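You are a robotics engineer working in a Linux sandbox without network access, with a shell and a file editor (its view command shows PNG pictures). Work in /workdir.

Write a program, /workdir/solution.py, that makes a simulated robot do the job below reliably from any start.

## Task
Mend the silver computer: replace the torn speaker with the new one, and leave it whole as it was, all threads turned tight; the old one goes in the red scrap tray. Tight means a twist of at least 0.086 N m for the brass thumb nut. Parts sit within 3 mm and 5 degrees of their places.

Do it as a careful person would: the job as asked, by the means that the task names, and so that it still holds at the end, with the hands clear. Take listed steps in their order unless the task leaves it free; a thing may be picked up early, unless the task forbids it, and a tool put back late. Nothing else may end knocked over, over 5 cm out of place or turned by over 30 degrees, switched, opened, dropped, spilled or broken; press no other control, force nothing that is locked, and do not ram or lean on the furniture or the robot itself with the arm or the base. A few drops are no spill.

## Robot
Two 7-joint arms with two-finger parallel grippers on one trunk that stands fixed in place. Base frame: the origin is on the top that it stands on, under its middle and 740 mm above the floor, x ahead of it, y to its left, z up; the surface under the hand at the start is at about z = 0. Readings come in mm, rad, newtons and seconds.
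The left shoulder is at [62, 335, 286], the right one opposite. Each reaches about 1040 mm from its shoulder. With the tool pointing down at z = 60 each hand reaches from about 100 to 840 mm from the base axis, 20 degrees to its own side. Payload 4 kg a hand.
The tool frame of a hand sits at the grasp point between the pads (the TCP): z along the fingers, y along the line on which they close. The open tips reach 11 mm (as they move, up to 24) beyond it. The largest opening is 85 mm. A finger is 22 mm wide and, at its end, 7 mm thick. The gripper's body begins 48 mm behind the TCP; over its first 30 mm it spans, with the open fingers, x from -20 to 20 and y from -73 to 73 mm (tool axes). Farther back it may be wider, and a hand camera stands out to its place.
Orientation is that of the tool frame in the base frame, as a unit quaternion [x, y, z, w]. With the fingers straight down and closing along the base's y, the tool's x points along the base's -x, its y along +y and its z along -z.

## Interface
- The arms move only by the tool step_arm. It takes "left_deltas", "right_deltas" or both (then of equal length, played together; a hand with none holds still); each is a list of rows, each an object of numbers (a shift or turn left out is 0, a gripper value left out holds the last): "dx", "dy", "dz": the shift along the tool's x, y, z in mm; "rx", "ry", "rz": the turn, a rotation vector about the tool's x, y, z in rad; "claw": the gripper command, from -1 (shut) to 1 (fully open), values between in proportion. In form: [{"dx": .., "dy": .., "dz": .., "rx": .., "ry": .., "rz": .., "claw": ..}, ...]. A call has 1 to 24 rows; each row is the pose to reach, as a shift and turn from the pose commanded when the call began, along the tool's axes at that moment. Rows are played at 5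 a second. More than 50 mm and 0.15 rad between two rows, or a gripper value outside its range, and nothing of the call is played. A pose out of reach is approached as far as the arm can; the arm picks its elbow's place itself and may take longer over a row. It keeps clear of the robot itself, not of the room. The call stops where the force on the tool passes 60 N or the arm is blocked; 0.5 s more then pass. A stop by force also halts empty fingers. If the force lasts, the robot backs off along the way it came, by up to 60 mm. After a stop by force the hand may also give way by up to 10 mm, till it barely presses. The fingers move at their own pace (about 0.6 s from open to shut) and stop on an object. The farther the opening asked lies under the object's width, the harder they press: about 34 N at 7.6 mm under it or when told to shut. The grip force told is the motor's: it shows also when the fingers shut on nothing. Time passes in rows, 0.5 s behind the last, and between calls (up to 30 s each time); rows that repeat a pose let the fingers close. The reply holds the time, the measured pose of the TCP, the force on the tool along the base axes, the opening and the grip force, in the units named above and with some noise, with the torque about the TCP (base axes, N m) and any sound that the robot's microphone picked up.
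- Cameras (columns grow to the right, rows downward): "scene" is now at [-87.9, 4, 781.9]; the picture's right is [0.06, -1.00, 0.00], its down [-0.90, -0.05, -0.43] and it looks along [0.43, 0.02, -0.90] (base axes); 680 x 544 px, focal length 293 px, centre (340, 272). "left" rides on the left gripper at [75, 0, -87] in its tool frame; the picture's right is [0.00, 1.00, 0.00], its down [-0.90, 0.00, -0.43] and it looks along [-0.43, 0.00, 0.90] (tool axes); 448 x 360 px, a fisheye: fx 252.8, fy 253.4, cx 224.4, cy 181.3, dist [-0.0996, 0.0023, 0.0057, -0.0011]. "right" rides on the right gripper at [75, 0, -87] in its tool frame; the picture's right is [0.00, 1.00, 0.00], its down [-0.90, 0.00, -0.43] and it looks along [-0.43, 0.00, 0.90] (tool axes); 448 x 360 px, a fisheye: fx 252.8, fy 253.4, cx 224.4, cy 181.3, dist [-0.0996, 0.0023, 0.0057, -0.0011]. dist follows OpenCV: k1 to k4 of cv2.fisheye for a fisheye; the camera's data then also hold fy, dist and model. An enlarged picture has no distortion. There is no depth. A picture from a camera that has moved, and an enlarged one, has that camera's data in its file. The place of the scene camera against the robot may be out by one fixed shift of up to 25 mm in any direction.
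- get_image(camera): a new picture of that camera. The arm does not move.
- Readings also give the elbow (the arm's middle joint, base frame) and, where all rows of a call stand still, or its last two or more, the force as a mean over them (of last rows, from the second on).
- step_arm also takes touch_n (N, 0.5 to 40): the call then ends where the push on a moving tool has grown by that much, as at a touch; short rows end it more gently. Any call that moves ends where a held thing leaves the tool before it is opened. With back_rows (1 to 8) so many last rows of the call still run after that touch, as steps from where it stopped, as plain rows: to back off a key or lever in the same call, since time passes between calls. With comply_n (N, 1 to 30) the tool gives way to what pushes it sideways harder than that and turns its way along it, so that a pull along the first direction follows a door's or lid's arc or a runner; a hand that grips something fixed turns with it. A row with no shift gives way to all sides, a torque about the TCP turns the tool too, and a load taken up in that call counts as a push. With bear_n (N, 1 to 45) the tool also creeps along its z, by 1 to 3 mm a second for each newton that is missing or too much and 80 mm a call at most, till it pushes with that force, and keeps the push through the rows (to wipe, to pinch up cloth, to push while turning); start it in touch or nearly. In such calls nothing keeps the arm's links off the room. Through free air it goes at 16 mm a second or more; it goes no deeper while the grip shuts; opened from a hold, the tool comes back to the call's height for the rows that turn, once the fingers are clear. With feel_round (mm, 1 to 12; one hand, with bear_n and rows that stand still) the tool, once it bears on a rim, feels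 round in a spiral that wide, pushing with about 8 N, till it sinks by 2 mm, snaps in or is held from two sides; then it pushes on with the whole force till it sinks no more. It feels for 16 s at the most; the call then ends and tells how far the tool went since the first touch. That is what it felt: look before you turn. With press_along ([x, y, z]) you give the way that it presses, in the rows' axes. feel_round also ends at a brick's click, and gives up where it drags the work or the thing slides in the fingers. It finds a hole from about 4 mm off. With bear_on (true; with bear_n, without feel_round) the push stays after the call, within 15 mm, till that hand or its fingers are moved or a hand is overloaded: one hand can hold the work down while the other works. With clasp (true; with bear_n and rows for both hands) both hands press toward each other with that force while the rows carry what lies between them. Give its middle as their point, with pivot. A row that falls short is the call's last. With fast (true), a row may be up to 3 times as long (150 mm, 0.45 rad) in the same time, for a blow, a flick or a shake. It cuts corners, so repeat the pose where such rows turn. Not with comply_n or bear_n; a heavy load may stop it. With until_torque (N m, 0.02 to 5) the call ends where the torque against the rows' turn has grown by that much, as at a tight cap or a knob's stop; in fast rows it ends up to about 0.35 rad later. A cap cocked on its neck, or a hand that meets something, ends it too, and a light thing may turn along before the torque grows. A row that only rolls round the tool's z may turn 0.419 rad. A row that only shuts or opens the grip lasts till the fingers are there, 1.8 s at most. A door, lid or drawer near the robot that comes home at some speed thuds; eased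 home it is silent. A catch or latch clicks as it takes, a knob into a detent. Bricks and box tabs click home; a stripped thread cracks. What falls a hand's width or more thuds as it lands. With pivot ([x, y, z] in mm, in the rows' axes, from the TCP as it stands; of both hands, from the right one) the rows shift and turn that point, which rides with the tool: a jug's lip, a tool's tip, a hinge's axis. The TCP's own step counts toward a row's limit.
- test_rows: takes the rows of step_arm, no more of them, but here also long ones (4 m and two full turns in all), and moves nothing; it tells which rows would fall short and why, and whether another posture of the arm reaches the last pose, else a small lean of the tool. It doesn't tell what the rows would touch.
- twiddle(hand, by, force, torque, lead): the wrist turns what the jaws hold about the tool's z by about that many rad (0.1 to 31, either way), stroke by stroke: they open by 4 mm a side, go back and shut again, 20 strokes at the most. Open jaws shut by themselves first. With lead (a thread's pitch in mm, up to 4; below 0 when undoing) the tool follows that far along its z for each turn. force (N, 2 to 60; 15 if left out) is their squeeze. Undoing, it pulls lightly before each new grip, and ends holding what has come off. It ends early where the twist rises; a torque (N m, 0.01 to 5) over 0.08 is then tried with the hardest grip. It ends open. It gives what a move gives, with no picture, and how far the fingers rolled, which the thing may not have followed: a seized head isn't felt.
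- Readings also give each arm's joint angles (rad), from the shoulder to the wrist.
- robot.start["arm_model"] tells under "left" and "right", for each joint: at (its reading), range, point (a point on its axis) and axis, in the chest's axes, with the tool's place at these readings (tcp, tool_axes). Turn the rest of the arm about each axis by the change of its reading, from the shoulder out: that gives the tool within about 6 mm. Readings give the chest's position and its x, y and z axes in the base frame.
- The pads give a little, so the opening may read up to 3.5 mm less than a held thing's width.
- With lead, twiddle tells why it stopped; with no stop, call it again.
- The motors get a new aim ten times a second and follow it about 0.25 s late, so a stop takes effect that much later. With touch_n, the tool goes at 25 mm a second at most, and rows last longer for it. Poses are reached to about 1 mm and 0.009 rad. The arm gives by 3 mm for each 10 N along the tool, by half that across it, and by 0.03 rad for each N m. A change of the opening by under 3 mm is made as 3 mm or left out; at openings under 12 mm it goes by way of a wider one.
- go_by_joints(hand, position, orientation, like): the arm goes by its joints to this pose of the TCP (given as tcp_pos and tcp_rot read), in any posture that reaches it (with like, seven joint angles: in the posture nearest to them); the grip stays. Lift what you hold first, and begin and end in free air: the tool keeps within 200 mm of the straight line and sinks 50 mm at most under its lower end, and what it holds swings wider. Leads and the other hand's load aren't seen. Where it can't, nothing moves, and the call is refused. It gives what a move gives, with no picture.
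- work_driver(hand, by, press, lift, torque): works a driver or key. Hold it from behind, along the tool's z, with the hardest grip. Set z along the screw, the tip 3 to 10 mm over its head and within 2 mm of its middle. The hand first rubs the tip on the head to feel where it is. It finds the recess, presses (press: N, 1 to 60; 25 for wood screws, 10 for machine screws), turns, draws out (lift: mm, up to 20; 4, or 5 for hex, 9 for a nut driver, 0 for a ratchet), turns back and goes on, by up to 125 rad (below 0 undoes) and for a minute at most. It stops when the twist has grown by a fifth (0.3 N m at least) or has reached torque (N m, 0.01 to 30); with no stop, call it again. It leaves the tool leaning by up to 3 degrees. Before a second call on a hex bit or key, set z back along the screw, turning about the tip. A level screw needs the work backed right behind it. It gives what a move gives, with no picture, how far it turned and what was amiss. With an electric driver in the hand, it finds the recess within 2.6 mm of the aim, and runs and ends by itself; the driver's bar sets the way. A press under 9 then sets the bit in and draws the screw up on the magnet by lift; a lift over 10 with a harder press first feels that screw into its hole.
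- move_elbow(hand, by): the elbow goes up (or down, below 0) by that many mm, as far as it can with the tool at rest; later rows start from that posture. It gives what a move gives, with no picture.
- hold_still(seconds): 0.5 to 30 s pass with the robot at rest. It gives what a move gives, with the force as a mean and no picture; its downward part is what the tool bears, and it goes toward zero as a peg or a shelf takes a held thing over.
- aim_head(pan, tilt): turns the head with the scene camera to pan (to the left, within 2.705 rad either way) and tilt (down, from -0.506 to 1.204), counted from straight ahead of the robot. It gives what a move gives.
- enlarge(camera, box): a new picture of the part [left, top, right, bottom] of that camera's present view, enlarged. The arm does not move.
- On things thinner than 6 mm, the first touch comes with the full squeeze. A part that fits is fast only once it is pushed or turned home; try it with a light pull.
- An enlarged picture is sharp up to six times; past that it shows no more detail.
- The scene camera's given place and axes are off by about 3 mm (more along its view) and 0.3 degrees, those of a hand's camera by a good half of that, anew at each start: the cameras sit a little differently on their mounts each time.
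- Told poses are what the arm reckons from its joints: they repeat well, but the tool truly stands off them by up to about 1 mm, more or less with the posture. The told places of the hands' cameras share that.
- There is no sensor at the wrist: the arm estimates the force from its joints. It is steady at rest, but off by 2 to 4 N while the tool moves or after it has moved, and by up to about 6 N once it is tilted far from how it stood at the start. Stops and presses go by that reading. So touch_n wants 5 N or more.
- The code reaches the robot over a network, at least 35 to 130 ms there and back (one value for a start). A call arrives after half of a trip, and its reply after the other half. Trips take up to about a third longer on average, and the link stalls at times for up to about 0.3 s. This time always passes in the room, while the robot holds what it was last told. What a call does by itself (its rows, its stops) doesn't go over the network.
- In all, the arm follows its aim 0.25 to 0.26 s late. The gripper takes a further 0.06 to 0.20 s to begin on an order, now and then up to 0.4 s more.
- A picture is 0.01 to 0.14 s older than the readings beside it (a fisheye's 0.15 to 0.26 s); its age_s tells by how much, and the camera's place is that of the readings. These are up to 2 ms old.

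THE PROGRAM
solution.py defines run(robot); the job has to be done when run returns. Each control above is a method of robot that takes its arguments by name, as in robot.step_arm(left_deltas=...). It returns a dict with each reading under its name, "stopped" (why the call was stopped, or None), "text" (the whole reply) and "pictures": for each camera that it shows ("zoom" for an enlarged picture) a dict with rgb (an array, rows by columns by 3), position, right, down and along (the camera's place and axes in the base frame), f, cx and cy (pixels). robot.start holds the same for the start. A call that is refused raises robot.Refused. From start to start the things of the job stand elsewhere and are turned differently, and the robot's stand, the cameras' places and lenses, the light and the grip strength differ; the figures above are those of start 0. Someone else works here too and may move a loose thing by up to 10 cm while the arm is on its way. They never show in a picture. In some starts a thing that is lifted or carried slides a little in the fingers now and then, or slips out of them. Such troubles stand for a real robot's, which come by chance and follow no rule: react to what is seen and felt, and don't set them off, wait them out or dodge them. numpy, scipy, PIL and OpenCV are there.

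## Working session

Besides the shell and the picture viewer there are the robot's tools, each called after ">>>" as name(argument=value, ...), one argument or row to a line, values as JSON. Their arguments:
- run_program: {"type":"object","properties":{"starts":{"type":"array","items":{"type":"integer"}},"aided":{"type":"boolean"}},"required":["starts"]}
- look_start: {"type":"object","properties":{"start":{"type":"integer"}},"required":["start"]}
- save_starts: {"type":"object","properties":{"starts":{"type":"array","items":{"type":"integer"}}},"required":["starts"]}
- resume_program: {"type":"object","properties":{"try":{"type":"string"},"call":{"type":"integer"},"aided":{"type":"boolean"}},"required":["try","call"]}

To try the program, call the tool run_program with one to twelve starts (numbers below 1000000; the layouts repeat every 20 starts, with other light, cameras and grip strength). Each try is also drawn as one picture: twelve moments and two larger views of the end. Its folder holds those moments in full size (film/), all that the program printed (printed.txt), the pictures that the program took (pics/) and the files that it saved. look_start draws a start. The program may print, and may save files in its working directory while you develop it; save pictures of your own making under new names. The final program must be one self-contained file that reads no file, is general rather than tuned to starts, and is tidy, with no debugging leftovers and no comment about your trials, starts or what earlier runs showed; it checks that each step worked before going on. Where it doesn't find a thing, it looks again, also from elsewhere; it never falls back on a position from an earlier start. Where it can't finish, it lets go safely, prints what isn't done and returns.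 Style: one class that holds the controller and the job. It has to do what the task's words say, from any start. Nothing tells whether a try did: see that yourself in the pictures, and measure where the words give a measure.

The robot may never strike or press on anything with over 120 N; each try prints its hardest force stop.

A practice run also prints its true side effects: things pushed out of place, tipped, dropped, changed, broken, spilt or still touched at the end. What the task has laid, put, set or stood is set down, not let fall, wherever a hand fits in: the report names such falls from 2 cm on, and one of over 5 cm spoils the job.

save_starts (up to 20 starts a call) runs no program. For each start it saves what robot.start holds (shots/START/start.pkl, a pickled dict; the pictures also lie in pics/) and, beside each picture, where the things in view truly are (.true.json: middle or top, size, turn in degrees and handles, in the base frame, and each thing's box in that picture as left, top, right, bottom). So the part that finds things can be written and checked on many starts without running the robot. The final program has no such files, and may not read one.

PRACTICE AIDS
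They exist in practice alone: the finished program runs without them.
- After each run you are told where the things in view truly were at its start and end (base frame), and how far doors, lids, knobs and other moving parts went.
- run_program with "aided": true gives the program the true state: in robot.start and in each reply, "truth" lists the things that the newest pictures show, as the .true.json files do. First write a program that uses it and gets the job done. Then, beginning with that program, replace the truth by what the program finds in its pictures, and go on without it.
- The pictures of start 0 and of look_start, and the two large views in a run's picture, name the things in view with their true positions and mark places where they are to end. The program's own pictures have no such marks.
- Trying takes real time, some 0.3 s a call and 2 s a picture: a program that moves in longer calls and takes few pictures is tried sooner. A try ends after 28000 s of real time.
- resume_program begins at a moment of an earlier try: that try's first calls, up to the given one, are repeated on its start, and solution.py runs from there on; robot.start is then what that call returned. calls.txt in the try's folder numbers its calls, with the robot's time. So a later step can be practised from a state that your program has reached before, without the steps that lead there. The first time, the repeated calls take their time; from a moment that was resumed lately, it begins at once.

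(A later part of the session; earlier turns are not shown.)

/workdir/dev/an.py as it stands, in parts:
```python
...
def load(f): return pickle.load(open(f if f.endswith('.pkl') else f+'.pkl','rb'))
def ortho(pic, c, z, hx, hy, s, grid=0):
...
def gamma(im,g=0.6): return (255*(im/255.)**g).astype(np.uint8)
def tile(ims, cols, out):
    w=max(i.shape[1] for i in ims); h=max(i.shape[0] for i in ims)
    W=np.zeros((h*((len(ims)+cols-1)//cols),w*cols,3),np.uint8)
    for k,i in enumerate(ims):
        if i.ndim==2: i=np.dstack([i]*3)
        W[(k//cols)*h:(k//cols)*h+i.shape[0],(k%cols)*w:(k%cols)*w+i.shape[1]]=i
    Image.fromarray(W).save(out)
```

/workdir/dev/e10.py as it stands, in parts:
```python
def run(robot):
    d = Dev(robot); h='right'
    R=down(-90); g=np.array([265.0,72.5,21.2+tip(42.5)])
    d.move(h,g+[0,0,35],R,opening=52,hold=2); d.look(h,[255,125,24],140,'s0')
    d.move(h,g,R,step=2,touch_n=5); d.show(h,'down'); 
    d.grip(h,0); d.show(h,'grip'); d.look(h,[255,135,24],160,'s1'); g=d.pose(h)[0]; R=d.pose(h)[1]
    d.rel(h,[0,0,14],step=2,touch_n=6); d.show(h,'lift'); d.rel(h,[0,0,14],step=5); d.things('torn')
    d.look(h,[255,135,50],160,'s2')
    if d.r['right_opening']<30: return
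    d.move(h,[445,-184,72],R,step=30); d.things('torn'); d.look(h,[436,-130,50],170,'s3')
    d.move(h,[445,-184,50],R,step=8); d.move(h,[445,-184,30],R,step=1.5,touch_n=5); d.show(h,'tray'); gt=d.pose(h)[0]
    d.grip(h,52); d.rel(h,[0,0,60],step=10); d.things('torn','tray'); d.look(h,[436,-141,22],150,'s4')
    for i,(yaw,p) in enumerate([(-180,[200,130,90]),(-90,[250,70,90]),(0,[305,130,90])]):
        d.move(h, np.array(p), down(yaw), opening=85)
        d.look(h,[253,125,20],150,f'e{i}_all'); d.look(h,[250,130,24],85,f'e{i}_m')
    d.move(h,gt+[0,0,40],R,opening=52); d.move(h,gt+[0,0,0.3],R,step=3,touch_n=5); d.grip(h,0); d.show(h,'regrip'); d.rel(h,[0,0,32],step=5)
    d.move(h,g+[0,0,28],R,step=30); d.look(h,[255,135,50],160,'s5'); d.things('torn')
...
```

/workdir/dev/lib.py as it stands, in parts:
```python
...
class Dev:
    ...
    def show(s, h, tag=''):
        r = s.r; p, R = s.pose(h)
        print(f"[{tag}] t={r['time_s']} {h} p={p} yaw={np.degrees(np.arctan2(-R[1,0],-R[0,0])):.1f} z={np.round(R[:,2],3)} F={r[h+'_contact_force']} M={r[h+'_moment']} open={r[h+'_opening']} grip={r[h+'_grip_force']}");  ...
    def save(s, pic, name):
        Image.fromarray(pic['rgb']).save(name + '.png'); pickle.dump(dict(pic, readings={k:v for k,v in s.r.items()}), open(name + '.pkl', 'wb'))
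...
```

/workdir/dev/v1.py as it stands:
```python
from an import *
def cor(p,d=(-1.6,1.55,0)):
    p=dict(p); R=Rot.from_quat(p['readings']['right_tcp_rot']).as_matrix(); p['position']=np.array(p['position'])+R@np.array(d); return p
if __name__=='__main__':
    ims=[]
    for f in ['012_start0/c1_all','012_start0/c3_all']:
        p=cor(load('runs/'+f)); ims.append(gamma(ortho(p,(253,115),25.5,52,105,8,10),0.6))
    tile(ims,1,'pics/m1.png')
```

View /workdir/pics/m1.png

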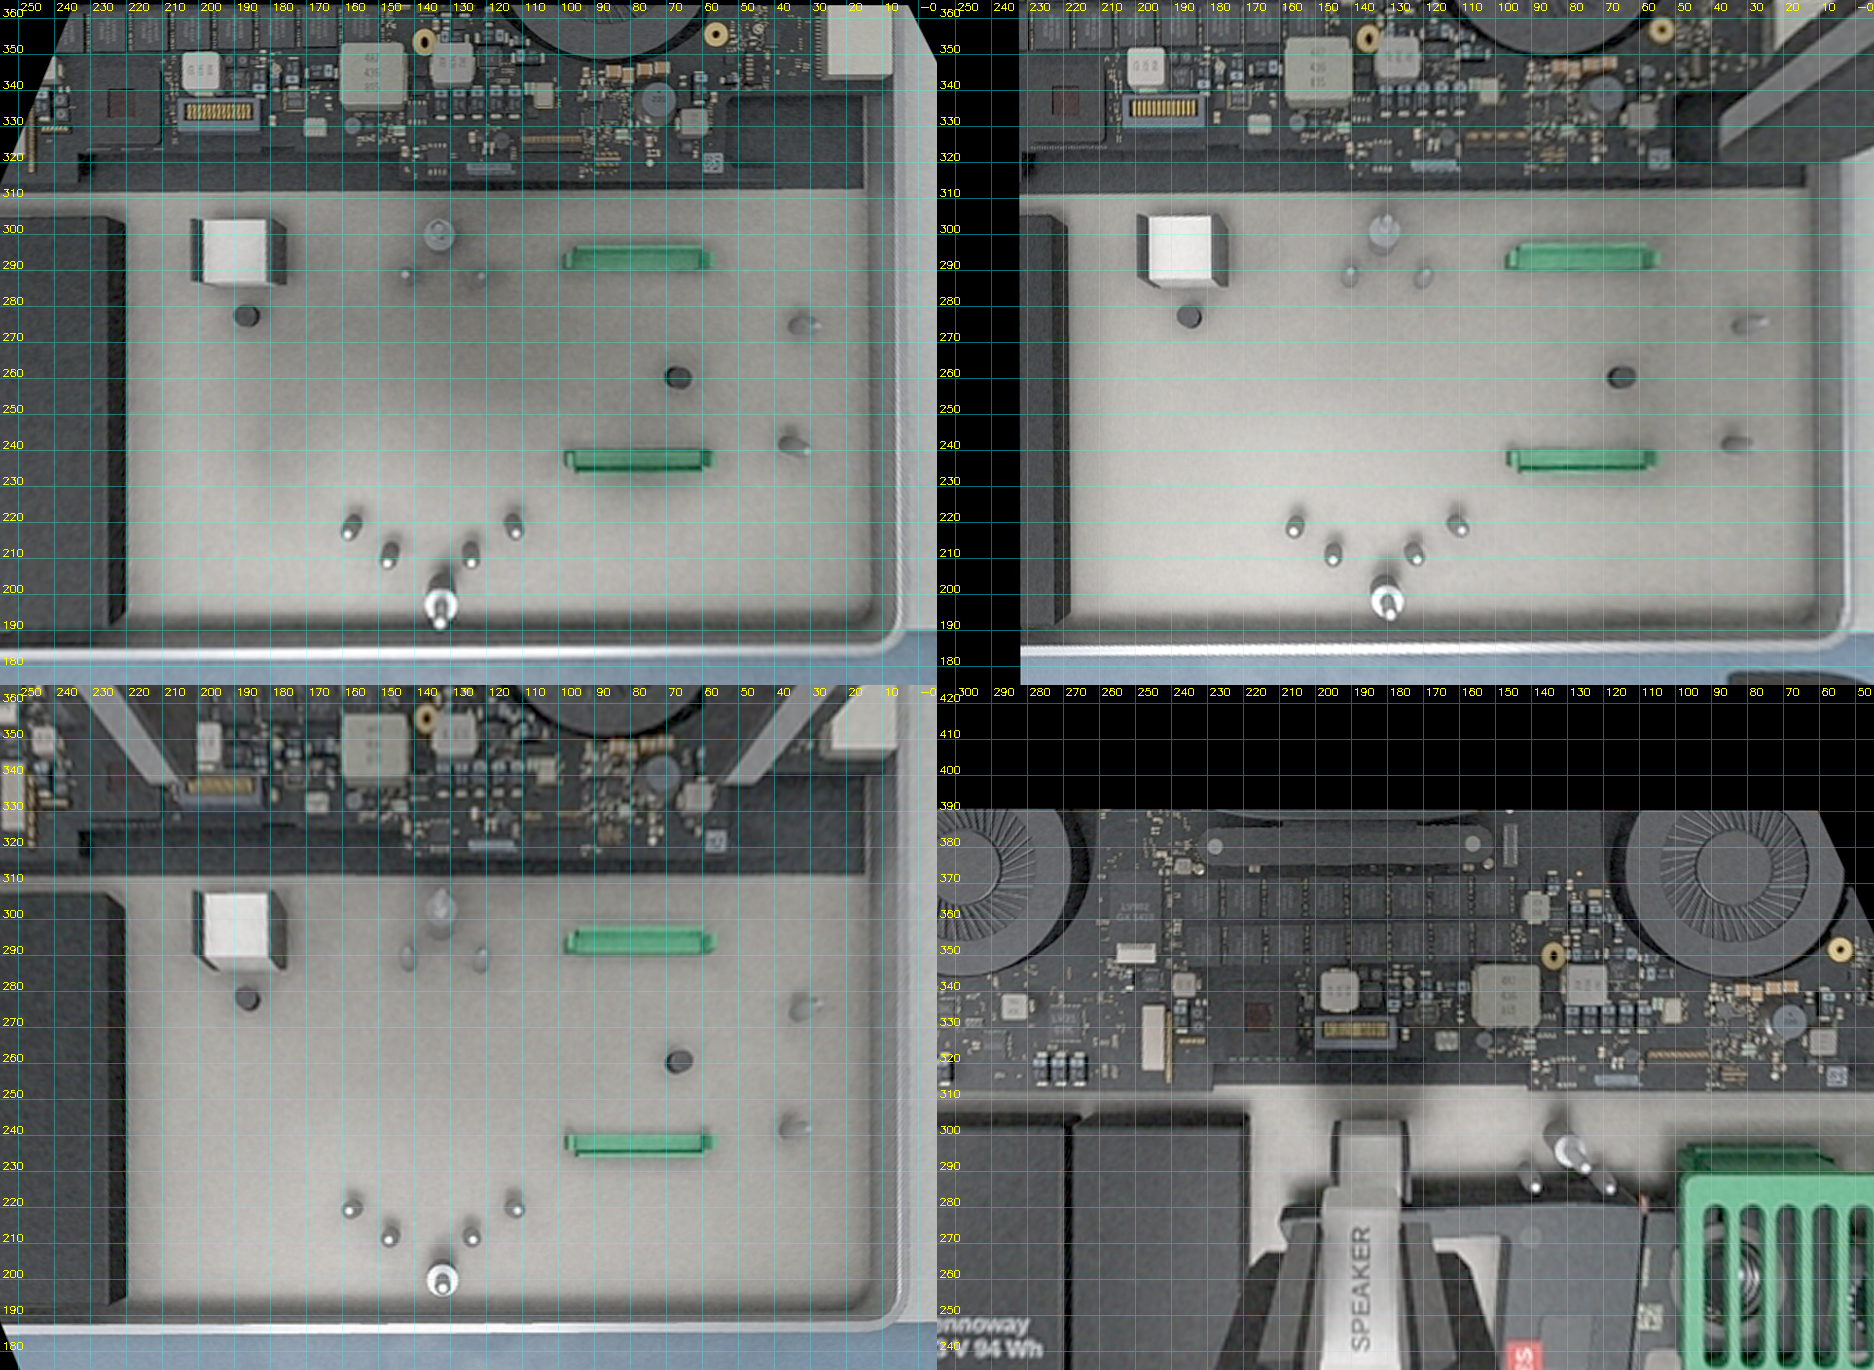

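```bash
cd /workdir; rm -f pics/m1.png; cat > dev/v3.py <<'E'
from v1 import *
ims=[]
for i in (0,1):
    ims.append(gamma(ortho(cor(load(f'runs/005_start0/b{i}_guard')),(266,62),29,35,48,6.4,10),0.7))
for i in (0,2):
    ims.append(gamma(ortho(cor(load(f'runs/005_start0/b{i}_link')),(287,184),34,22,30,10.2,5),0.8))
W=[]
for i in (0,1):
    W.append(gamma(ortho(cor(load(f'runs/011_start0/b{i}_brk')),(251,131),28,60,16,7.5,5),0.8))
tile(ims,2,'pics/a.png'); A=np.array(Image.open('pics/a.png')); Image.fromarray(np.hstack([A[:898]]+[w[:898] for w in W])).save('pics/m1.png')
E
python3 dev/v3.py
```

```text
(no output)
```

View /workdir/pics/m1.png

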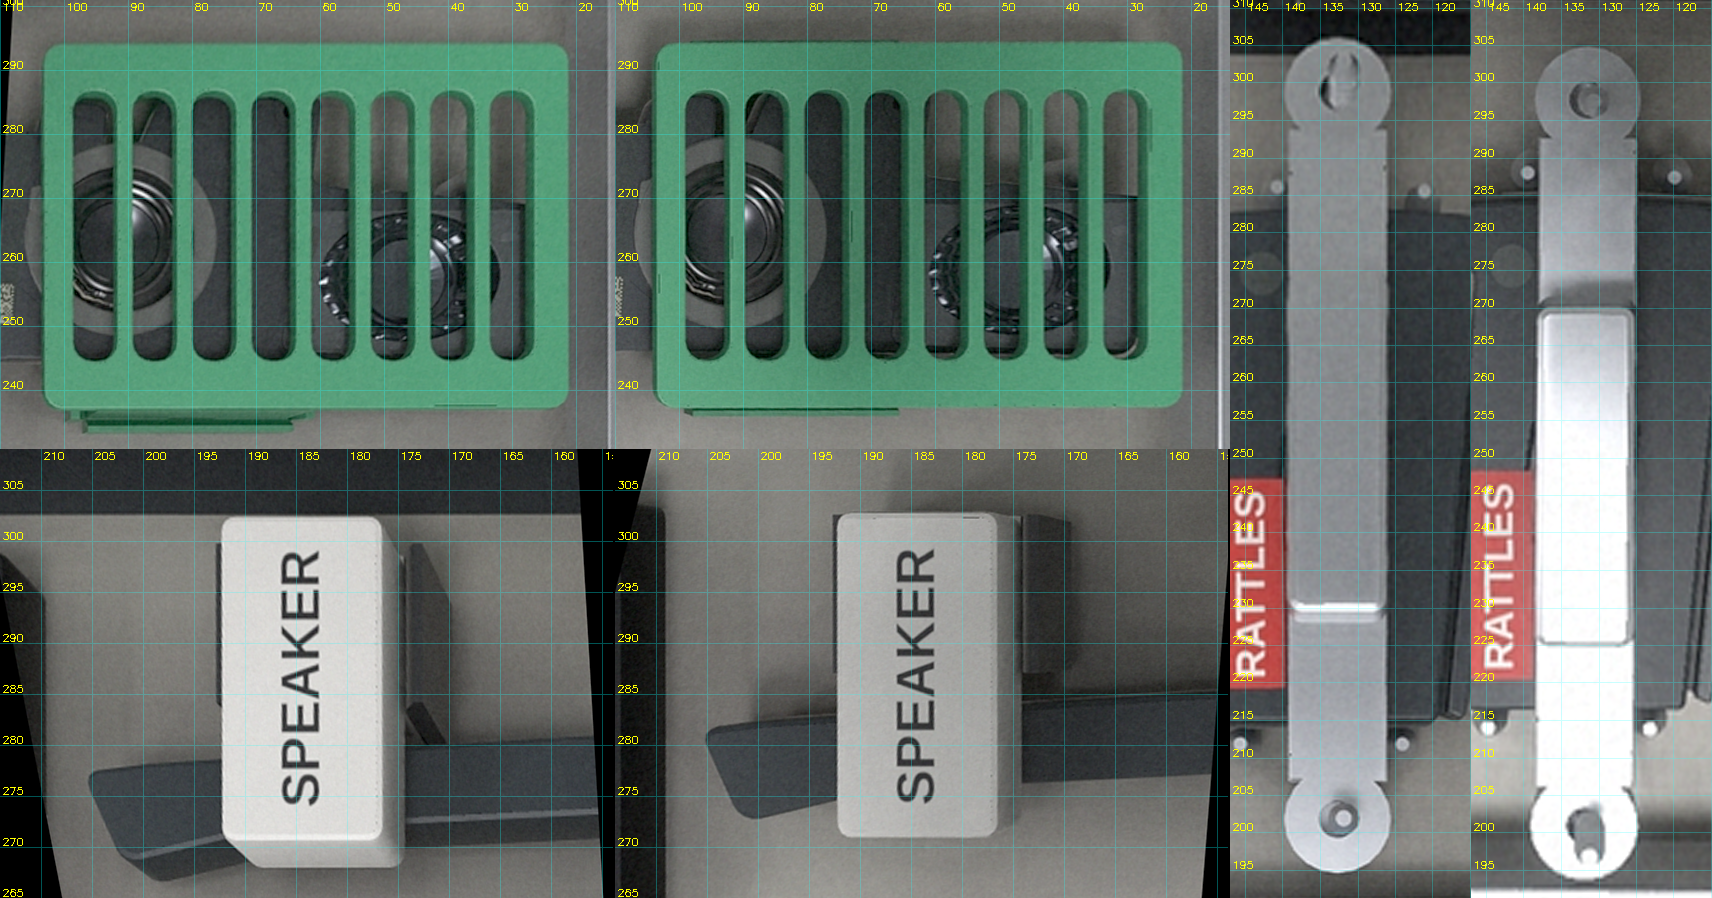

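```bash
mkdir -p /workdir/src; cd /workdir; cat > src/a_head.py <<'E'
"""Replaces the torn speaker of the silver computer with the new one.

Every thing is known by its edges and is found by fitting them to the pictures of a hand camera.
Lengths are in mm, poses are 4 x 4 matrices in the base frame, and turns are in degrees unless
they go to the robot.
"""
from types import SimpleNamespace

import cv2
import numpy as np
from scipy.spatial.transform import Rotation

E
cat > src/b_geo.py <<'E'
# ---------------------------------------------------------------- poses


def frame(x=0.0, y=0.0, z=0.0, yaw=0.0):
    """The pose of a level thing."""
    return rigid((x, y, z), (0, 0, np.radians(yaw)))


def rigid(shift, turn=(0, 0, 0)):
    """The pose made of a shift and a rotation vector."""
    pose = np.eye(4)
    pose[:3, :3] = Rotation.from_rotvec(turn).as_matrix()
    pose[:3, 3] = shift
    return pose


def turn_of(pose):
    return Rotation.from_matrix(pose[:3, :3]).as_rotvec()


def yaw_of(pose):
    """The turn about the vertical; the y axis tells it for a level thing and for the tool alike."""
    return np.degrees(np.arctan2(-pose[0, 1], pose[1, 1]))


def tilt_of(pose):
    return np.degrees(np.arccos(min(1.0, abs(pose[2, 2]))))


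def wrap(angle, period=360.0):
    return (angle + period / 2) % period - period / 2


def carry(pose, points):
    return np.asarray(points, float) @ pose[:3, :3].T + pose[:3, 3]


def raised(pose, by):
    return frame(z=by) @ pose


def at_height(pose, z):
    return raised(pose, z - pose[2, 3])


def levelled(pose, z):
    return frame(pose[0, 3], pose[1, 3], z, yaw_of(pose))


def apart(a, b):
    """The level distance between two poses."""
    return np.linalg.norm(a[:2, 3] - b[:2, 3])


def unit(vectors):
    return vectors / np.linalg.norm(vectors, axis=-1, keepdims=True)


def tip(opening):
    """How far the fingertips reach beyond the TCP: they swing outward on links as they shut."""
    return np.sqrt(57.15 ** 2 - (opening / 2 - 5) ** 2) - 32.6


inv = np.linalg.inv
DOWN = np.diag([-1.0, 1.0, -1.0, 1.0])

# ---------------------------------------------------------------- shapes
# A shape is an array of edge samples: x, y, top, foot, the outward normal's x and y, and shade.
# Each sample is a bit of an upright wall. What outlines it is its foot while it faces the camera
# and its top while it faces away; a mark on a flat face has both at one height.

DARK, LIGHT, EITHER = 1, -1, 0


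def wall(x0, y0, x1, y1, top, foot, shade=EITHER, pitch=2.0):
    """A straight edge with the thing on its left."""
    start, run = np.array([x0, y0], float), np.array([x1 - x0, y1 - y0], float)
    count = max(1, round(np.linalg.norm(run) / pitch))
    normal = unit(np.array([run[1], -run[0]]))
    return np.array([[*(start + run * (i + 0.5) / count), top, foot, *normal, shade] for i in range(count)])


def ring(x, y, radius, top, foot, shade=EITHER, pitch=1.5, arc=(0, 360)):
    """A round edge; a hole has a radius below zero."""
    count = max(3, round(abs(radius) * np.radians(arc[1] - arc[0]) / pitch))
    angles = np.radians(arc[0] + (arc[1] - arc[0]) * (np.arange(count) + 0.5) / count)
    return np.array([[x + abs(radius) * c, y + abs(radius) * s, top, foot, np.sign(radius) * c, np.sign(radius) * s,
                      shade] for c, s in zip(np.cos(angles), np.sin(angles))])


def block(x0, y0, x1, y1, top, foot, shade=EITHER, corner=1.0, pitch=2.0):
    """The four sides of a box, without its corners."""
    return np.vstack([wall(*ends, top, foot, shade, pitch) for ends in (
        (x0 + corner, y0, x1 - corner, y0), (x1, y0 + corner, x1, y1 - corner),
        (x1 - corner, y1, x0 + corner, y1), (x0, y1 - corner, x0, y0 + corner))])


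def shifted(shape, by):
    return shape + [by[0], by[1], by[2], by[2], 0, 0, 0]


def corners_of(shape):
    return np.vstack([shape[:, :3], shape[:, [0, 1, 3]]])


E
cat > src/d_vis.py <<'E'
# ---------------------------------------------------------------- seeing


def camera_of(picture):
    """The told pose of a picture's camera."""
    pose = np.eye(4)
    axes = np.column_stack([picture['right'], picture['down'], picture['along']])
    pose[:3, :3] = Rotation.from_matrix(axes).as_matrix()
    pose[:3, 3] = picture['position']
    return pose


def make_view(picture, camera, tool=None, opening=None):
    """A picture with its camera's pose; where the fingers are in it, it is marked as hidden."""
    pixels = cv2.GaussianBlur(picture['rgb'].astype(np.float32), (0, 0), 0.7)
    view = SimpleNamespace(picture=picture, pixels=pixels, camera=camera, tool=tool,
                           hidden=np.zeros(pixels.shape[:2], np.uint8))
    if tool is not None:
        end, half = tip(opening), opening / 2
        for side in (-1, 1):
            pad = [(11, half - 0.3, end), (11, half + 7.5, end), (11, half - 0.3, end - 38), (11, half + 14, end - 14),
                   (11, half + 20, end - 38)]
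            links = [(20, half + 2, end - 36), (20, half + 22, end - 28), (20, 73, -48), (20, 4, -48), (20, 4, -62)]
            for limb in (pad, links):
                hide(view, carry(tool, [(x * front, y * side, z) for x, y, z in limb for front in (-1, 1)]))
        hide(view, carry(tool, [(x, y, z) for x in (-20, 20) for y in (-73, 73) for z in (-48, -70)]))
    return view


def hide(view, points):
    """Marks what lies behind the convex body around these points as hidden."""
    between = np.linspace(0, 1, 4)[:, None, None, None]
    sparse = points[::max(1, len(points) // 12)]
    points = np.vstack([points, (between * sparse[:, None] + (1 - between) * sparse[None]).reshape(-1, 3)])
    outline = cv2.convexHull(np.round(np.clip(project(view, points), -5000, 5000)).astype(np.int32))
    cv2.fillConvexPoly(view.hidden, outline, 1)


def project(view, points):
    """The columns and rows at which points of the base frame show."""
    local = (np.asarray(points, float) - view.camera[:3, 3]) @ view.camera[:3, :3]
    lens, across = view.picture, np.hypot(local[..., 0], local[..., 1]) + 1e-9
    if 'dist' in lens:
        angle = np.minimum(np.arctan2(across, local[..., 2]), 1.7)
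        scale = angle * np.polyval([*lens['dist'][::-1], 1], angle ** 2) / across
    else:
        scale = 1 / np.maximum(local[..., 2], 1.0)
    focal = [lens['f'], lens.get('fy', lens['f'])]
    return local[..., :2] * scale[..., None] * focal + [lens['cx'] - 0.5, lens['cy'] - 0.5]


def sample(view, points, pixels=None):
    """The colours at a two-dimensional array of points, and whether each point can be seen."""
    places = project(view, points).astype(np.float32)
    colours = cv2.remap(view.pixels if pixels is None else pixels, places, None, cv2.INTER_LINEAR,
                        borderMode=cv2.BORDER_REPLICATE)
    return colours, cv2.remap(view.hidden, places, None, cv2.INTER_NEAREST, borderValue=1) == 0


def pixel_size(view, point):
    """The width in mm that a pixel covers at a point."""
    step = project(view, point + view.camera[:3, 0]) - project(view, point)
    return 1 / np.maximum(np.linalg.norm(step, axis=-1), 1e-3)


def outline_of(view, shape, pose):
    """The points of a shape that outline it for this camera, and their normals."""
    normals = np.column_stack([shape[:, 4:6], np.zeros(len(shape))]) @ pose[:3, :3].T
    tops, feet = carry(pose, shape[:, :3]), carry(pose, shape[:, [0, 1, 3]])
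    facing = np.sum((view.camera[:3, 3] - tops) * normals, axis=1) > 0
    return np.where(facing[:, None], feet, tops), normals


def edge_directions(view, centre, z, half, step):
    """A level map of the edges around a centre: twice their normal's angle, as a complex number."""
    fine = step / 2
    line = np.arange(-2 * half, 2 * half + 1) * fine
    x, y = np.meshgrid(centre[0] + line, centre[1] + line, indexing='ij')
    blur = 0.5 * fine / pixel_size(view, np.array([centre[0], centre[1], z]))
    pixels = cv2.GaussianBlur(view.pixels, (0, 0), min(blur, 6)) if blur > 0.7 else view.pixels
    colours, seen = sample(view, np.dstack([x, y, np.full_like(x, z)]), pixels)
    colours = np.log(colours + 25)
    slope = (cv2.Sobel(colours, -1, 0, 1) + 1j * cv2.Sobel(colours, -1, 1, 0)) / 8
    square = slope ** 2 * cv2.erode(seen.astype(np.uint8), np.ones((3, 3)))[..., None]
    real, imag, power = (cv2.GaussianBlur(part.sum(axis=2), (0, 0), 1.0)[::2, ::2]
                         for part in (square.real, square.imag, np.abs(square)))
    return (real + 1j * imag) / (power + 0.003)


def search(view, shape, around, reach, turn, step, count=1):
    """The poses within a reach and a turn of a given one at which a shape matches the picture best."""
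    shape = shape[::max(1, len(shape) // 110)]
    centre = around[:3, 3]
    radii = np.hypot(shape[:, 0], shape[:, 1])
    span = int(np.ceil(reach / step))
    half, width = span + int(radii.max() / step) + 12, 2 * span + 1
    turns = int(np.ceil(np.radians(turn) * np.sqrt(np.mean(radii ** 2)) / step))
    maps, best, best_yaw = {}, np.full((width, width), -1.0), np.zeros((width, width))
    for yaw in np.linspace(-turn, turn, 2 * turns + 1):
        points, normals = outline_of(view, shape, around @ frame(yaw=yaw))
        cells = np.round((points[:, :2] - centre[:2]) / step).astype(int) + half - span
        phases = (unit(normals[:, :2]) @ [1, -1j]).astype(np.complex64) ** 2
        total = np.zeros((width, width), np.complex64)
        for (i, j), layer, phase in zip(cells, np.round(points[:, 2] / (2 * step)), phases):
            if layer not in maps:
                maps[layer] = edge_directions(view, centre, 2 * step * layer, half, step)
            total += phase * maps[layer][i:i + width, j:j + width]
        better = total.real / len(shape) > best
        best[better], best_yaw[better] = total.real[better] / len(shape), yaw
    peaks = np.argwhere(best >= cv2.dilate(best, np.ones((5, 5))))
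    peaks = sorted(peaks, key=lambda cell: -best[tuple(cell)])[:count]
    return [frame(*((cell - span) * step)) @ around @ frame(yaw=best_yaw[tuple(cell)]) for cell in peaks]


def measure(view, shape, pose, reach):
    """For each sample in sight: how far across the line of sight the picture's edge lies from it."""
    points, normals = outline_of(view, shape, pose)
    tangents = np.cross(pose[:3, 2], normals)
    across = unit(np.cross(points - view.camera[:3, 3], tangents))
    across *= np.sign(np.sum(across * normals, axis=1))[:, None]
    sizes = pixel_size(view, points)
    in_sight = sample(view, points[None])[1][0]
    step = max(0.06, 0.5 * np.median(sizes[in_sight])) if in_sight.any() else 1.0
    half = max(3, int(np.ceil(reach / step)))
    offsets = np.arange(-half - 3, half + 4) * step
    lines = points[:, None] + offsets[:, None] * across[:, None]
    colours = sum(sample(view, lines + along * step * tangents[:, None])[0] for along in (-3, 0, 3)) / 3
    slope = colours[:, 4:] - colours[:, :-4]
    strength = np.linalg.norm(slope, axis=2)
    left, middle, right = strength[:, :-2], strength[:, 1:-1], strength[:, 2:]
    contrast = middle / (colours[:, 3:-3].mean(axis=2) + 30)
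    right_way = slope[:, 1:-1].sum(axis=2) * shape[:, 6:7] >= 0
    peak = (middle >= left) & (middle > right) & (contrast > 0.06) & right_way
    merit = peak * contrast / (contrast + 0.25) * np.exp(-(offsets[3:-3] / (half * step)) ** 2)
    pick = np.arange(len(shape)), merit.argmax(axis=1)
    curve = np.minimum(left[pick] - 2 * middle[pick] + right[pick], -1e-6)
    gap = offsets[3:-3][pick[1]] + step * np.clip((left[pick] - right[pick]) / (2 * curve), -0.5, 0.5)
    return SimpleNamespace(points=points, across=across, gap=gap, in_sight=in_sight,
                           found=in_sight & (merit[pick] > 0), noise=0.1 + 0.35 * sizes)


def motion_terms(edges, pose):
    """How the gaps that were found close with a shift and a turn along the axes of a pose."""
    across = edges.across[edges.found] @ pose[:3, :3]
    arms = (edges.points[edges.found] - pose[:3, 3]) @ pose[:3, :3]
    return np.hstack([across, np.cross(arms, across)])


def solve(terms, gaps, noise, drift, slack, reach):
    """The robust least-squares step; drift is how far the unknowns have left what was expected."""
    step, prior = np.zeros(terms.shape[1]), 1 / np.asarray(slack, float) ** 2
    for width in (reach, reach / 2, reach / 4, reach / 4):
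        weights = min(1, 40 / max(1, len(gaps))) / noise ** 2 / (1 + ((gaps - terms @ step) / (noise + width)) ** 2) ** 2
        step = np.linalg.solve(terms.T * weights @ terms + np.diag(prior), terms.T * weights @ gaps - prior * drift)
    return step


def joined(measured, name):
    return np.concatenate([getattr(edges, name)[edges.found] for edges in measured])


def refine(views, shape, pose, slack, reach=1.6):
    """Fits a shape to the pictures, within a slack along and about each of its own axes.

    Gives the pose, the share of the shape that is in sight, and the share of that which matches.
    """
    drift = np.zeros(6)
    for width in (reach, reach, reach / 2, 0.6, 0.5):
        measured = [measure(view, shape, pose, width) for view in views]
        terms = np.vstack([motion_terms(edges, pose) for edges in measured])
        step = solve(terms, joined(measured, 'gap'), joined(measured, 'noise'), drift, slack, width)
        pose, drift = pose @ rigid(step[:3], step[3:]), drift + step
    close = np.abs(joined(measured, 'gap') - terms @ step) < 0.1 + 1.5 * joined(measured, 'noise')
    in_sight = [edges.in_sight.sum() for edges in measured]
    return SimpleNamespace(pose=pose, seen=max(in_sight) / len(shape), match=close.sum() / max(1, sum(in_sight)))


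E
cat > dev/tk.py <<'E'
import sys,pickle,glob,json,time
from PIL import Image
def source(*names): return ''.join(open(f'/workdir/src/{n}.py').read() for n in names)
exec(source('a_head','b_geo','d_vis'))
NOM=np.eye(4); NOM[:3,:3]=Rotation.from_matrix(np.array([[0,1,0],[-.9023,0,-.4312],[-.4312,0,.9023]]).T).as_matrix(); NOM[:3,3]=[75,0,-87.3]
def loadv(f,mount=None,hand='right'):
    p=pickle.load(open('/workdir/runs/'+f+'.pkl','rb')); tool=camera_of(p)@inv(NOM)
    if mount is None: mount=rigid((-1.6,1.55,0))@NOM
    v=make_view(p,tool@mount,tool,p['readings'][hand+'_opening']); v.name=f; return v
def draw(v,items,k=2,mask=True):
    im=cv2.resize(v.picture['rgb'],None,fx=k,fy=k,interpolation=cv2.INTER_CUBIC); im=(255*(im/255.)**0.7).astype(np.uint8)
    if mask:
        c,_=cv2.findContours(cv2.resize(v.hidden,None,fx=k,fy=k,interpolation=0),cv2.RETR_LIST,cv2.CHAIN_APPROX_SIMPLE); cv2.drawContours(im,c,-1,(255,0,255),1)
    for shape,pose in items:
        e=measure(v,shape,pose,0.6); uv=(project(v,e.points)+.5)*k
        for i,(u,w) in enumerate(uv):
            if e.in_sight[i]: cv2.circle(im,(int(u),int(w)),1,(0,255,255) if e.found[i] and abs(e.gap[i])<0.1+1.5*e.noise[i] else (255,40,0),-1)
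    cv2.putText(im,getattr(v,'name',''),(4,12),0,0.45,(255,255,0),1)
    return im
def tile(ims, cols, out='/workdir/pics/m1.png'):
    w=max(i.shape[1] for i in ims); h=max(i.shape[0] for i in ims)
    W=np.zeros((h*((len(ims)+cols-1)//cols),w*cols,3),np.uint8)
    for k,i in enumerate(ims): W[(k//cols)*h:(k//cols)*h+i.shape[0],(k%cols)*w:(k%cols)*w+i.shape[1]]=i
    Image.fromarray(W).save(out)
def fmt(p): return f'({p[0,3]:.2f},{p[1,3]:.2f},{p[2,3]:.2f} yaw {yaw_of(p):.2f} tilt {tilt_of(p):.2f})'
E
cat > dev/spec0.py <<'E'
# first tracing, absolute told coordinates of the bare views; origin is taken off below
O=(250.2,131.4)
D,L,E=1,-1,0
raw={
'laptop':[
 ('wall',312.2,225,312.2,146,14.5,14.5,D),('wall',312.2,141,312.2,55,20,14.5,D),('wall',312.2,48,312.2,22,14.5,14.5,D),
 ('wall',197,218.5,300,218.5,24,14.5,D),('wall',303,222,303,262,24,14.5,D),
 ('wall',189,215,189,22,25.5,8,E),('wall',202,9.5,305,9.5,25.5,8,E),
 ('ring',350,139,3.3,21,21,L),('ring',351.5,59,3.3,21,21,L),
 ('block',330.5,142.5,347,160,24,20,L),('block',337,125,347,135.5,23,20,L),('block',335,192.5,345,202,23,20,L),('block',318.5,245,335,251,22,20,L),
],
'pad':[('wall',286.5,177.3,301.5,177.3,26,26,L),('wall',302.3,178,302.3,192.5,26,14.5,L),('wall',301.5,193.3,286.5,193.3,26,26,L),('wall',285.8,192.5,285.8,178,26,14.5,L)],
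'troughs':[('wall',235.5,95,235.5,64,20,15,E),('wall',241.5,64,241.5,95,17,14.5,E),('wall',295.3,64,295.3,95,20,15,E),('wall',289,95,289,64,17,14.5,E),
  ('wall',237.3,60,240.5,60,20,15,E),('wall',240.5,99,237.3,99,20,15,E),('wall',289.8,60,293,60,20,15,E),('wall',293,99,289.8,99,20,15,E)],
'studs':[('ring',202.2,131.4,4,25,25,L),('ring',298.2,131.4,4,25,25,L)],
'speaker':[
 ('wall',278.5,208.6,271,205.5,25.3,17,D),('wall',270.2,202,272.7,192,25.3,17,D),('wall',273.2,189,275.2,152,25.3,17,D),
 ('wall',272,148.4,226,151.7,25.3,16,D),('wall',215.6,141,215.6,128,25.3,16,D),('wall',226,113.8,241,111.8,25,21,D),
 ('wall',245.3,107,245.4,44,25,22,D),('wall',248,25.4,268,22.8,25,22,D),('wall',271.3,39,272.7,55,25,22,D),('wall',275,58.5,285,58.3,25,22,D),
 ('wall',287.7,61,287.6,81,25,22,D),('wall',284.5,124,284.7,137,25.3,16,D),('wall',284.2,146,282.3,172,25.3,17,D),('wall',282.1,175,279.8,206,25.3,17,D),
 ('ring',264.3,90,15.4,25,25,L),('ring',264.3,90,11.4,25,25,D),('block',219.5,139.5,247.7,149,26.2,26.2,L)],
}
spec={}
for k,v in raw.items():
    spec[k]=[]
    for e in v:
        e=list(e); e[1]-=O[0]; e[2]-=O[1]
        if e[0]!='ring': e[3]-=O[0]; e[4]-=O[1]
        spec[k].append(e)
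E
cat > dev/t1.py <<'E'
from tk import *
from spec0 import spec
def build(es): return np.vstack([globals()[e[0]](*e[1:]) for e in es])
S={k:build(v) for k,v in spec.items()}
ims=[]
for f,sp in [('013_start0/e0_all',0),('013_start0/e2_all',0),('012_start0/c1_all',1),('012_start0/c3_all',1),('013_start0/link0',0),('013_start0/s7',1)]:
    v=loadv(f); sh=np.vstack([S[k] for k in ['laptop','pad','troughs','studs']+['speaker']*sp]); t=time.time()
    p=search(v,sh,frame(255,125,0,3),10,5,1.0)[0]; t1=time.time()-t; r=refine([v],sh,p,(5,5,1,.005,.005,.1)); print(f,fmt(p),fmt(r.pose),round(r.seen,2),round(r.match,2),t1,time.time()-t)
    ims.append(draw(v,[(sh,r.pose)],1.4))
tile(ims,3)
E
rm -f pics/m1.png; python3 dev/t1.py
```

```text
013_start0/e0_all (251.00,133.00,0.00 yaw -0.89 tilt 0.00) (250.86,132.95,-0.42 yaw -0.94 tilt 0.18) 0.96 0.59 0.3662397861480713 0.3780496120452881
013_start0/e2_all (251.00,133.00,0.00 yaw -0.89 tilt 0.00) (249.74,132.57,0.75 yaw -0.03 tilt 0.34) 0.96 0.77 0.3119165897369385 0.32244229316711426
012_start0/c1_all (250.00,131.00,0.00 yaw 0.50 tilt 0.00) (250.05,131.21,0.84 yaw 0.06 tilt 0.14) 0.95 0.78 0.31424999237060547 0.331378698348999
012_start0/c3_all (250.00,132.00,0.00 yaw -0.12 tilt 0.00) (249.65,132.02,0.81 yaw 0.03 tilt 0.13) 0.95 0.72 0.3029959201812744 0.3180112838745117
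013_start0/link0 (250.00,130.00,0.00 yaw -0.89 tilt 0.00) (250.30,128.58,-0.04 yaw -0.32 tilt 0.32) 0.68 0.61 0.31055283546447754 0.3206510543823242
013_start0/s7 (250.00,131.00,0.00 yaw -0.12 tilt 0.00) (249.92,131.54,0.29 yaw -0.03 tilt 0.09) 0.92 0.75 0.2992231845855713 0.31432104110717773
```

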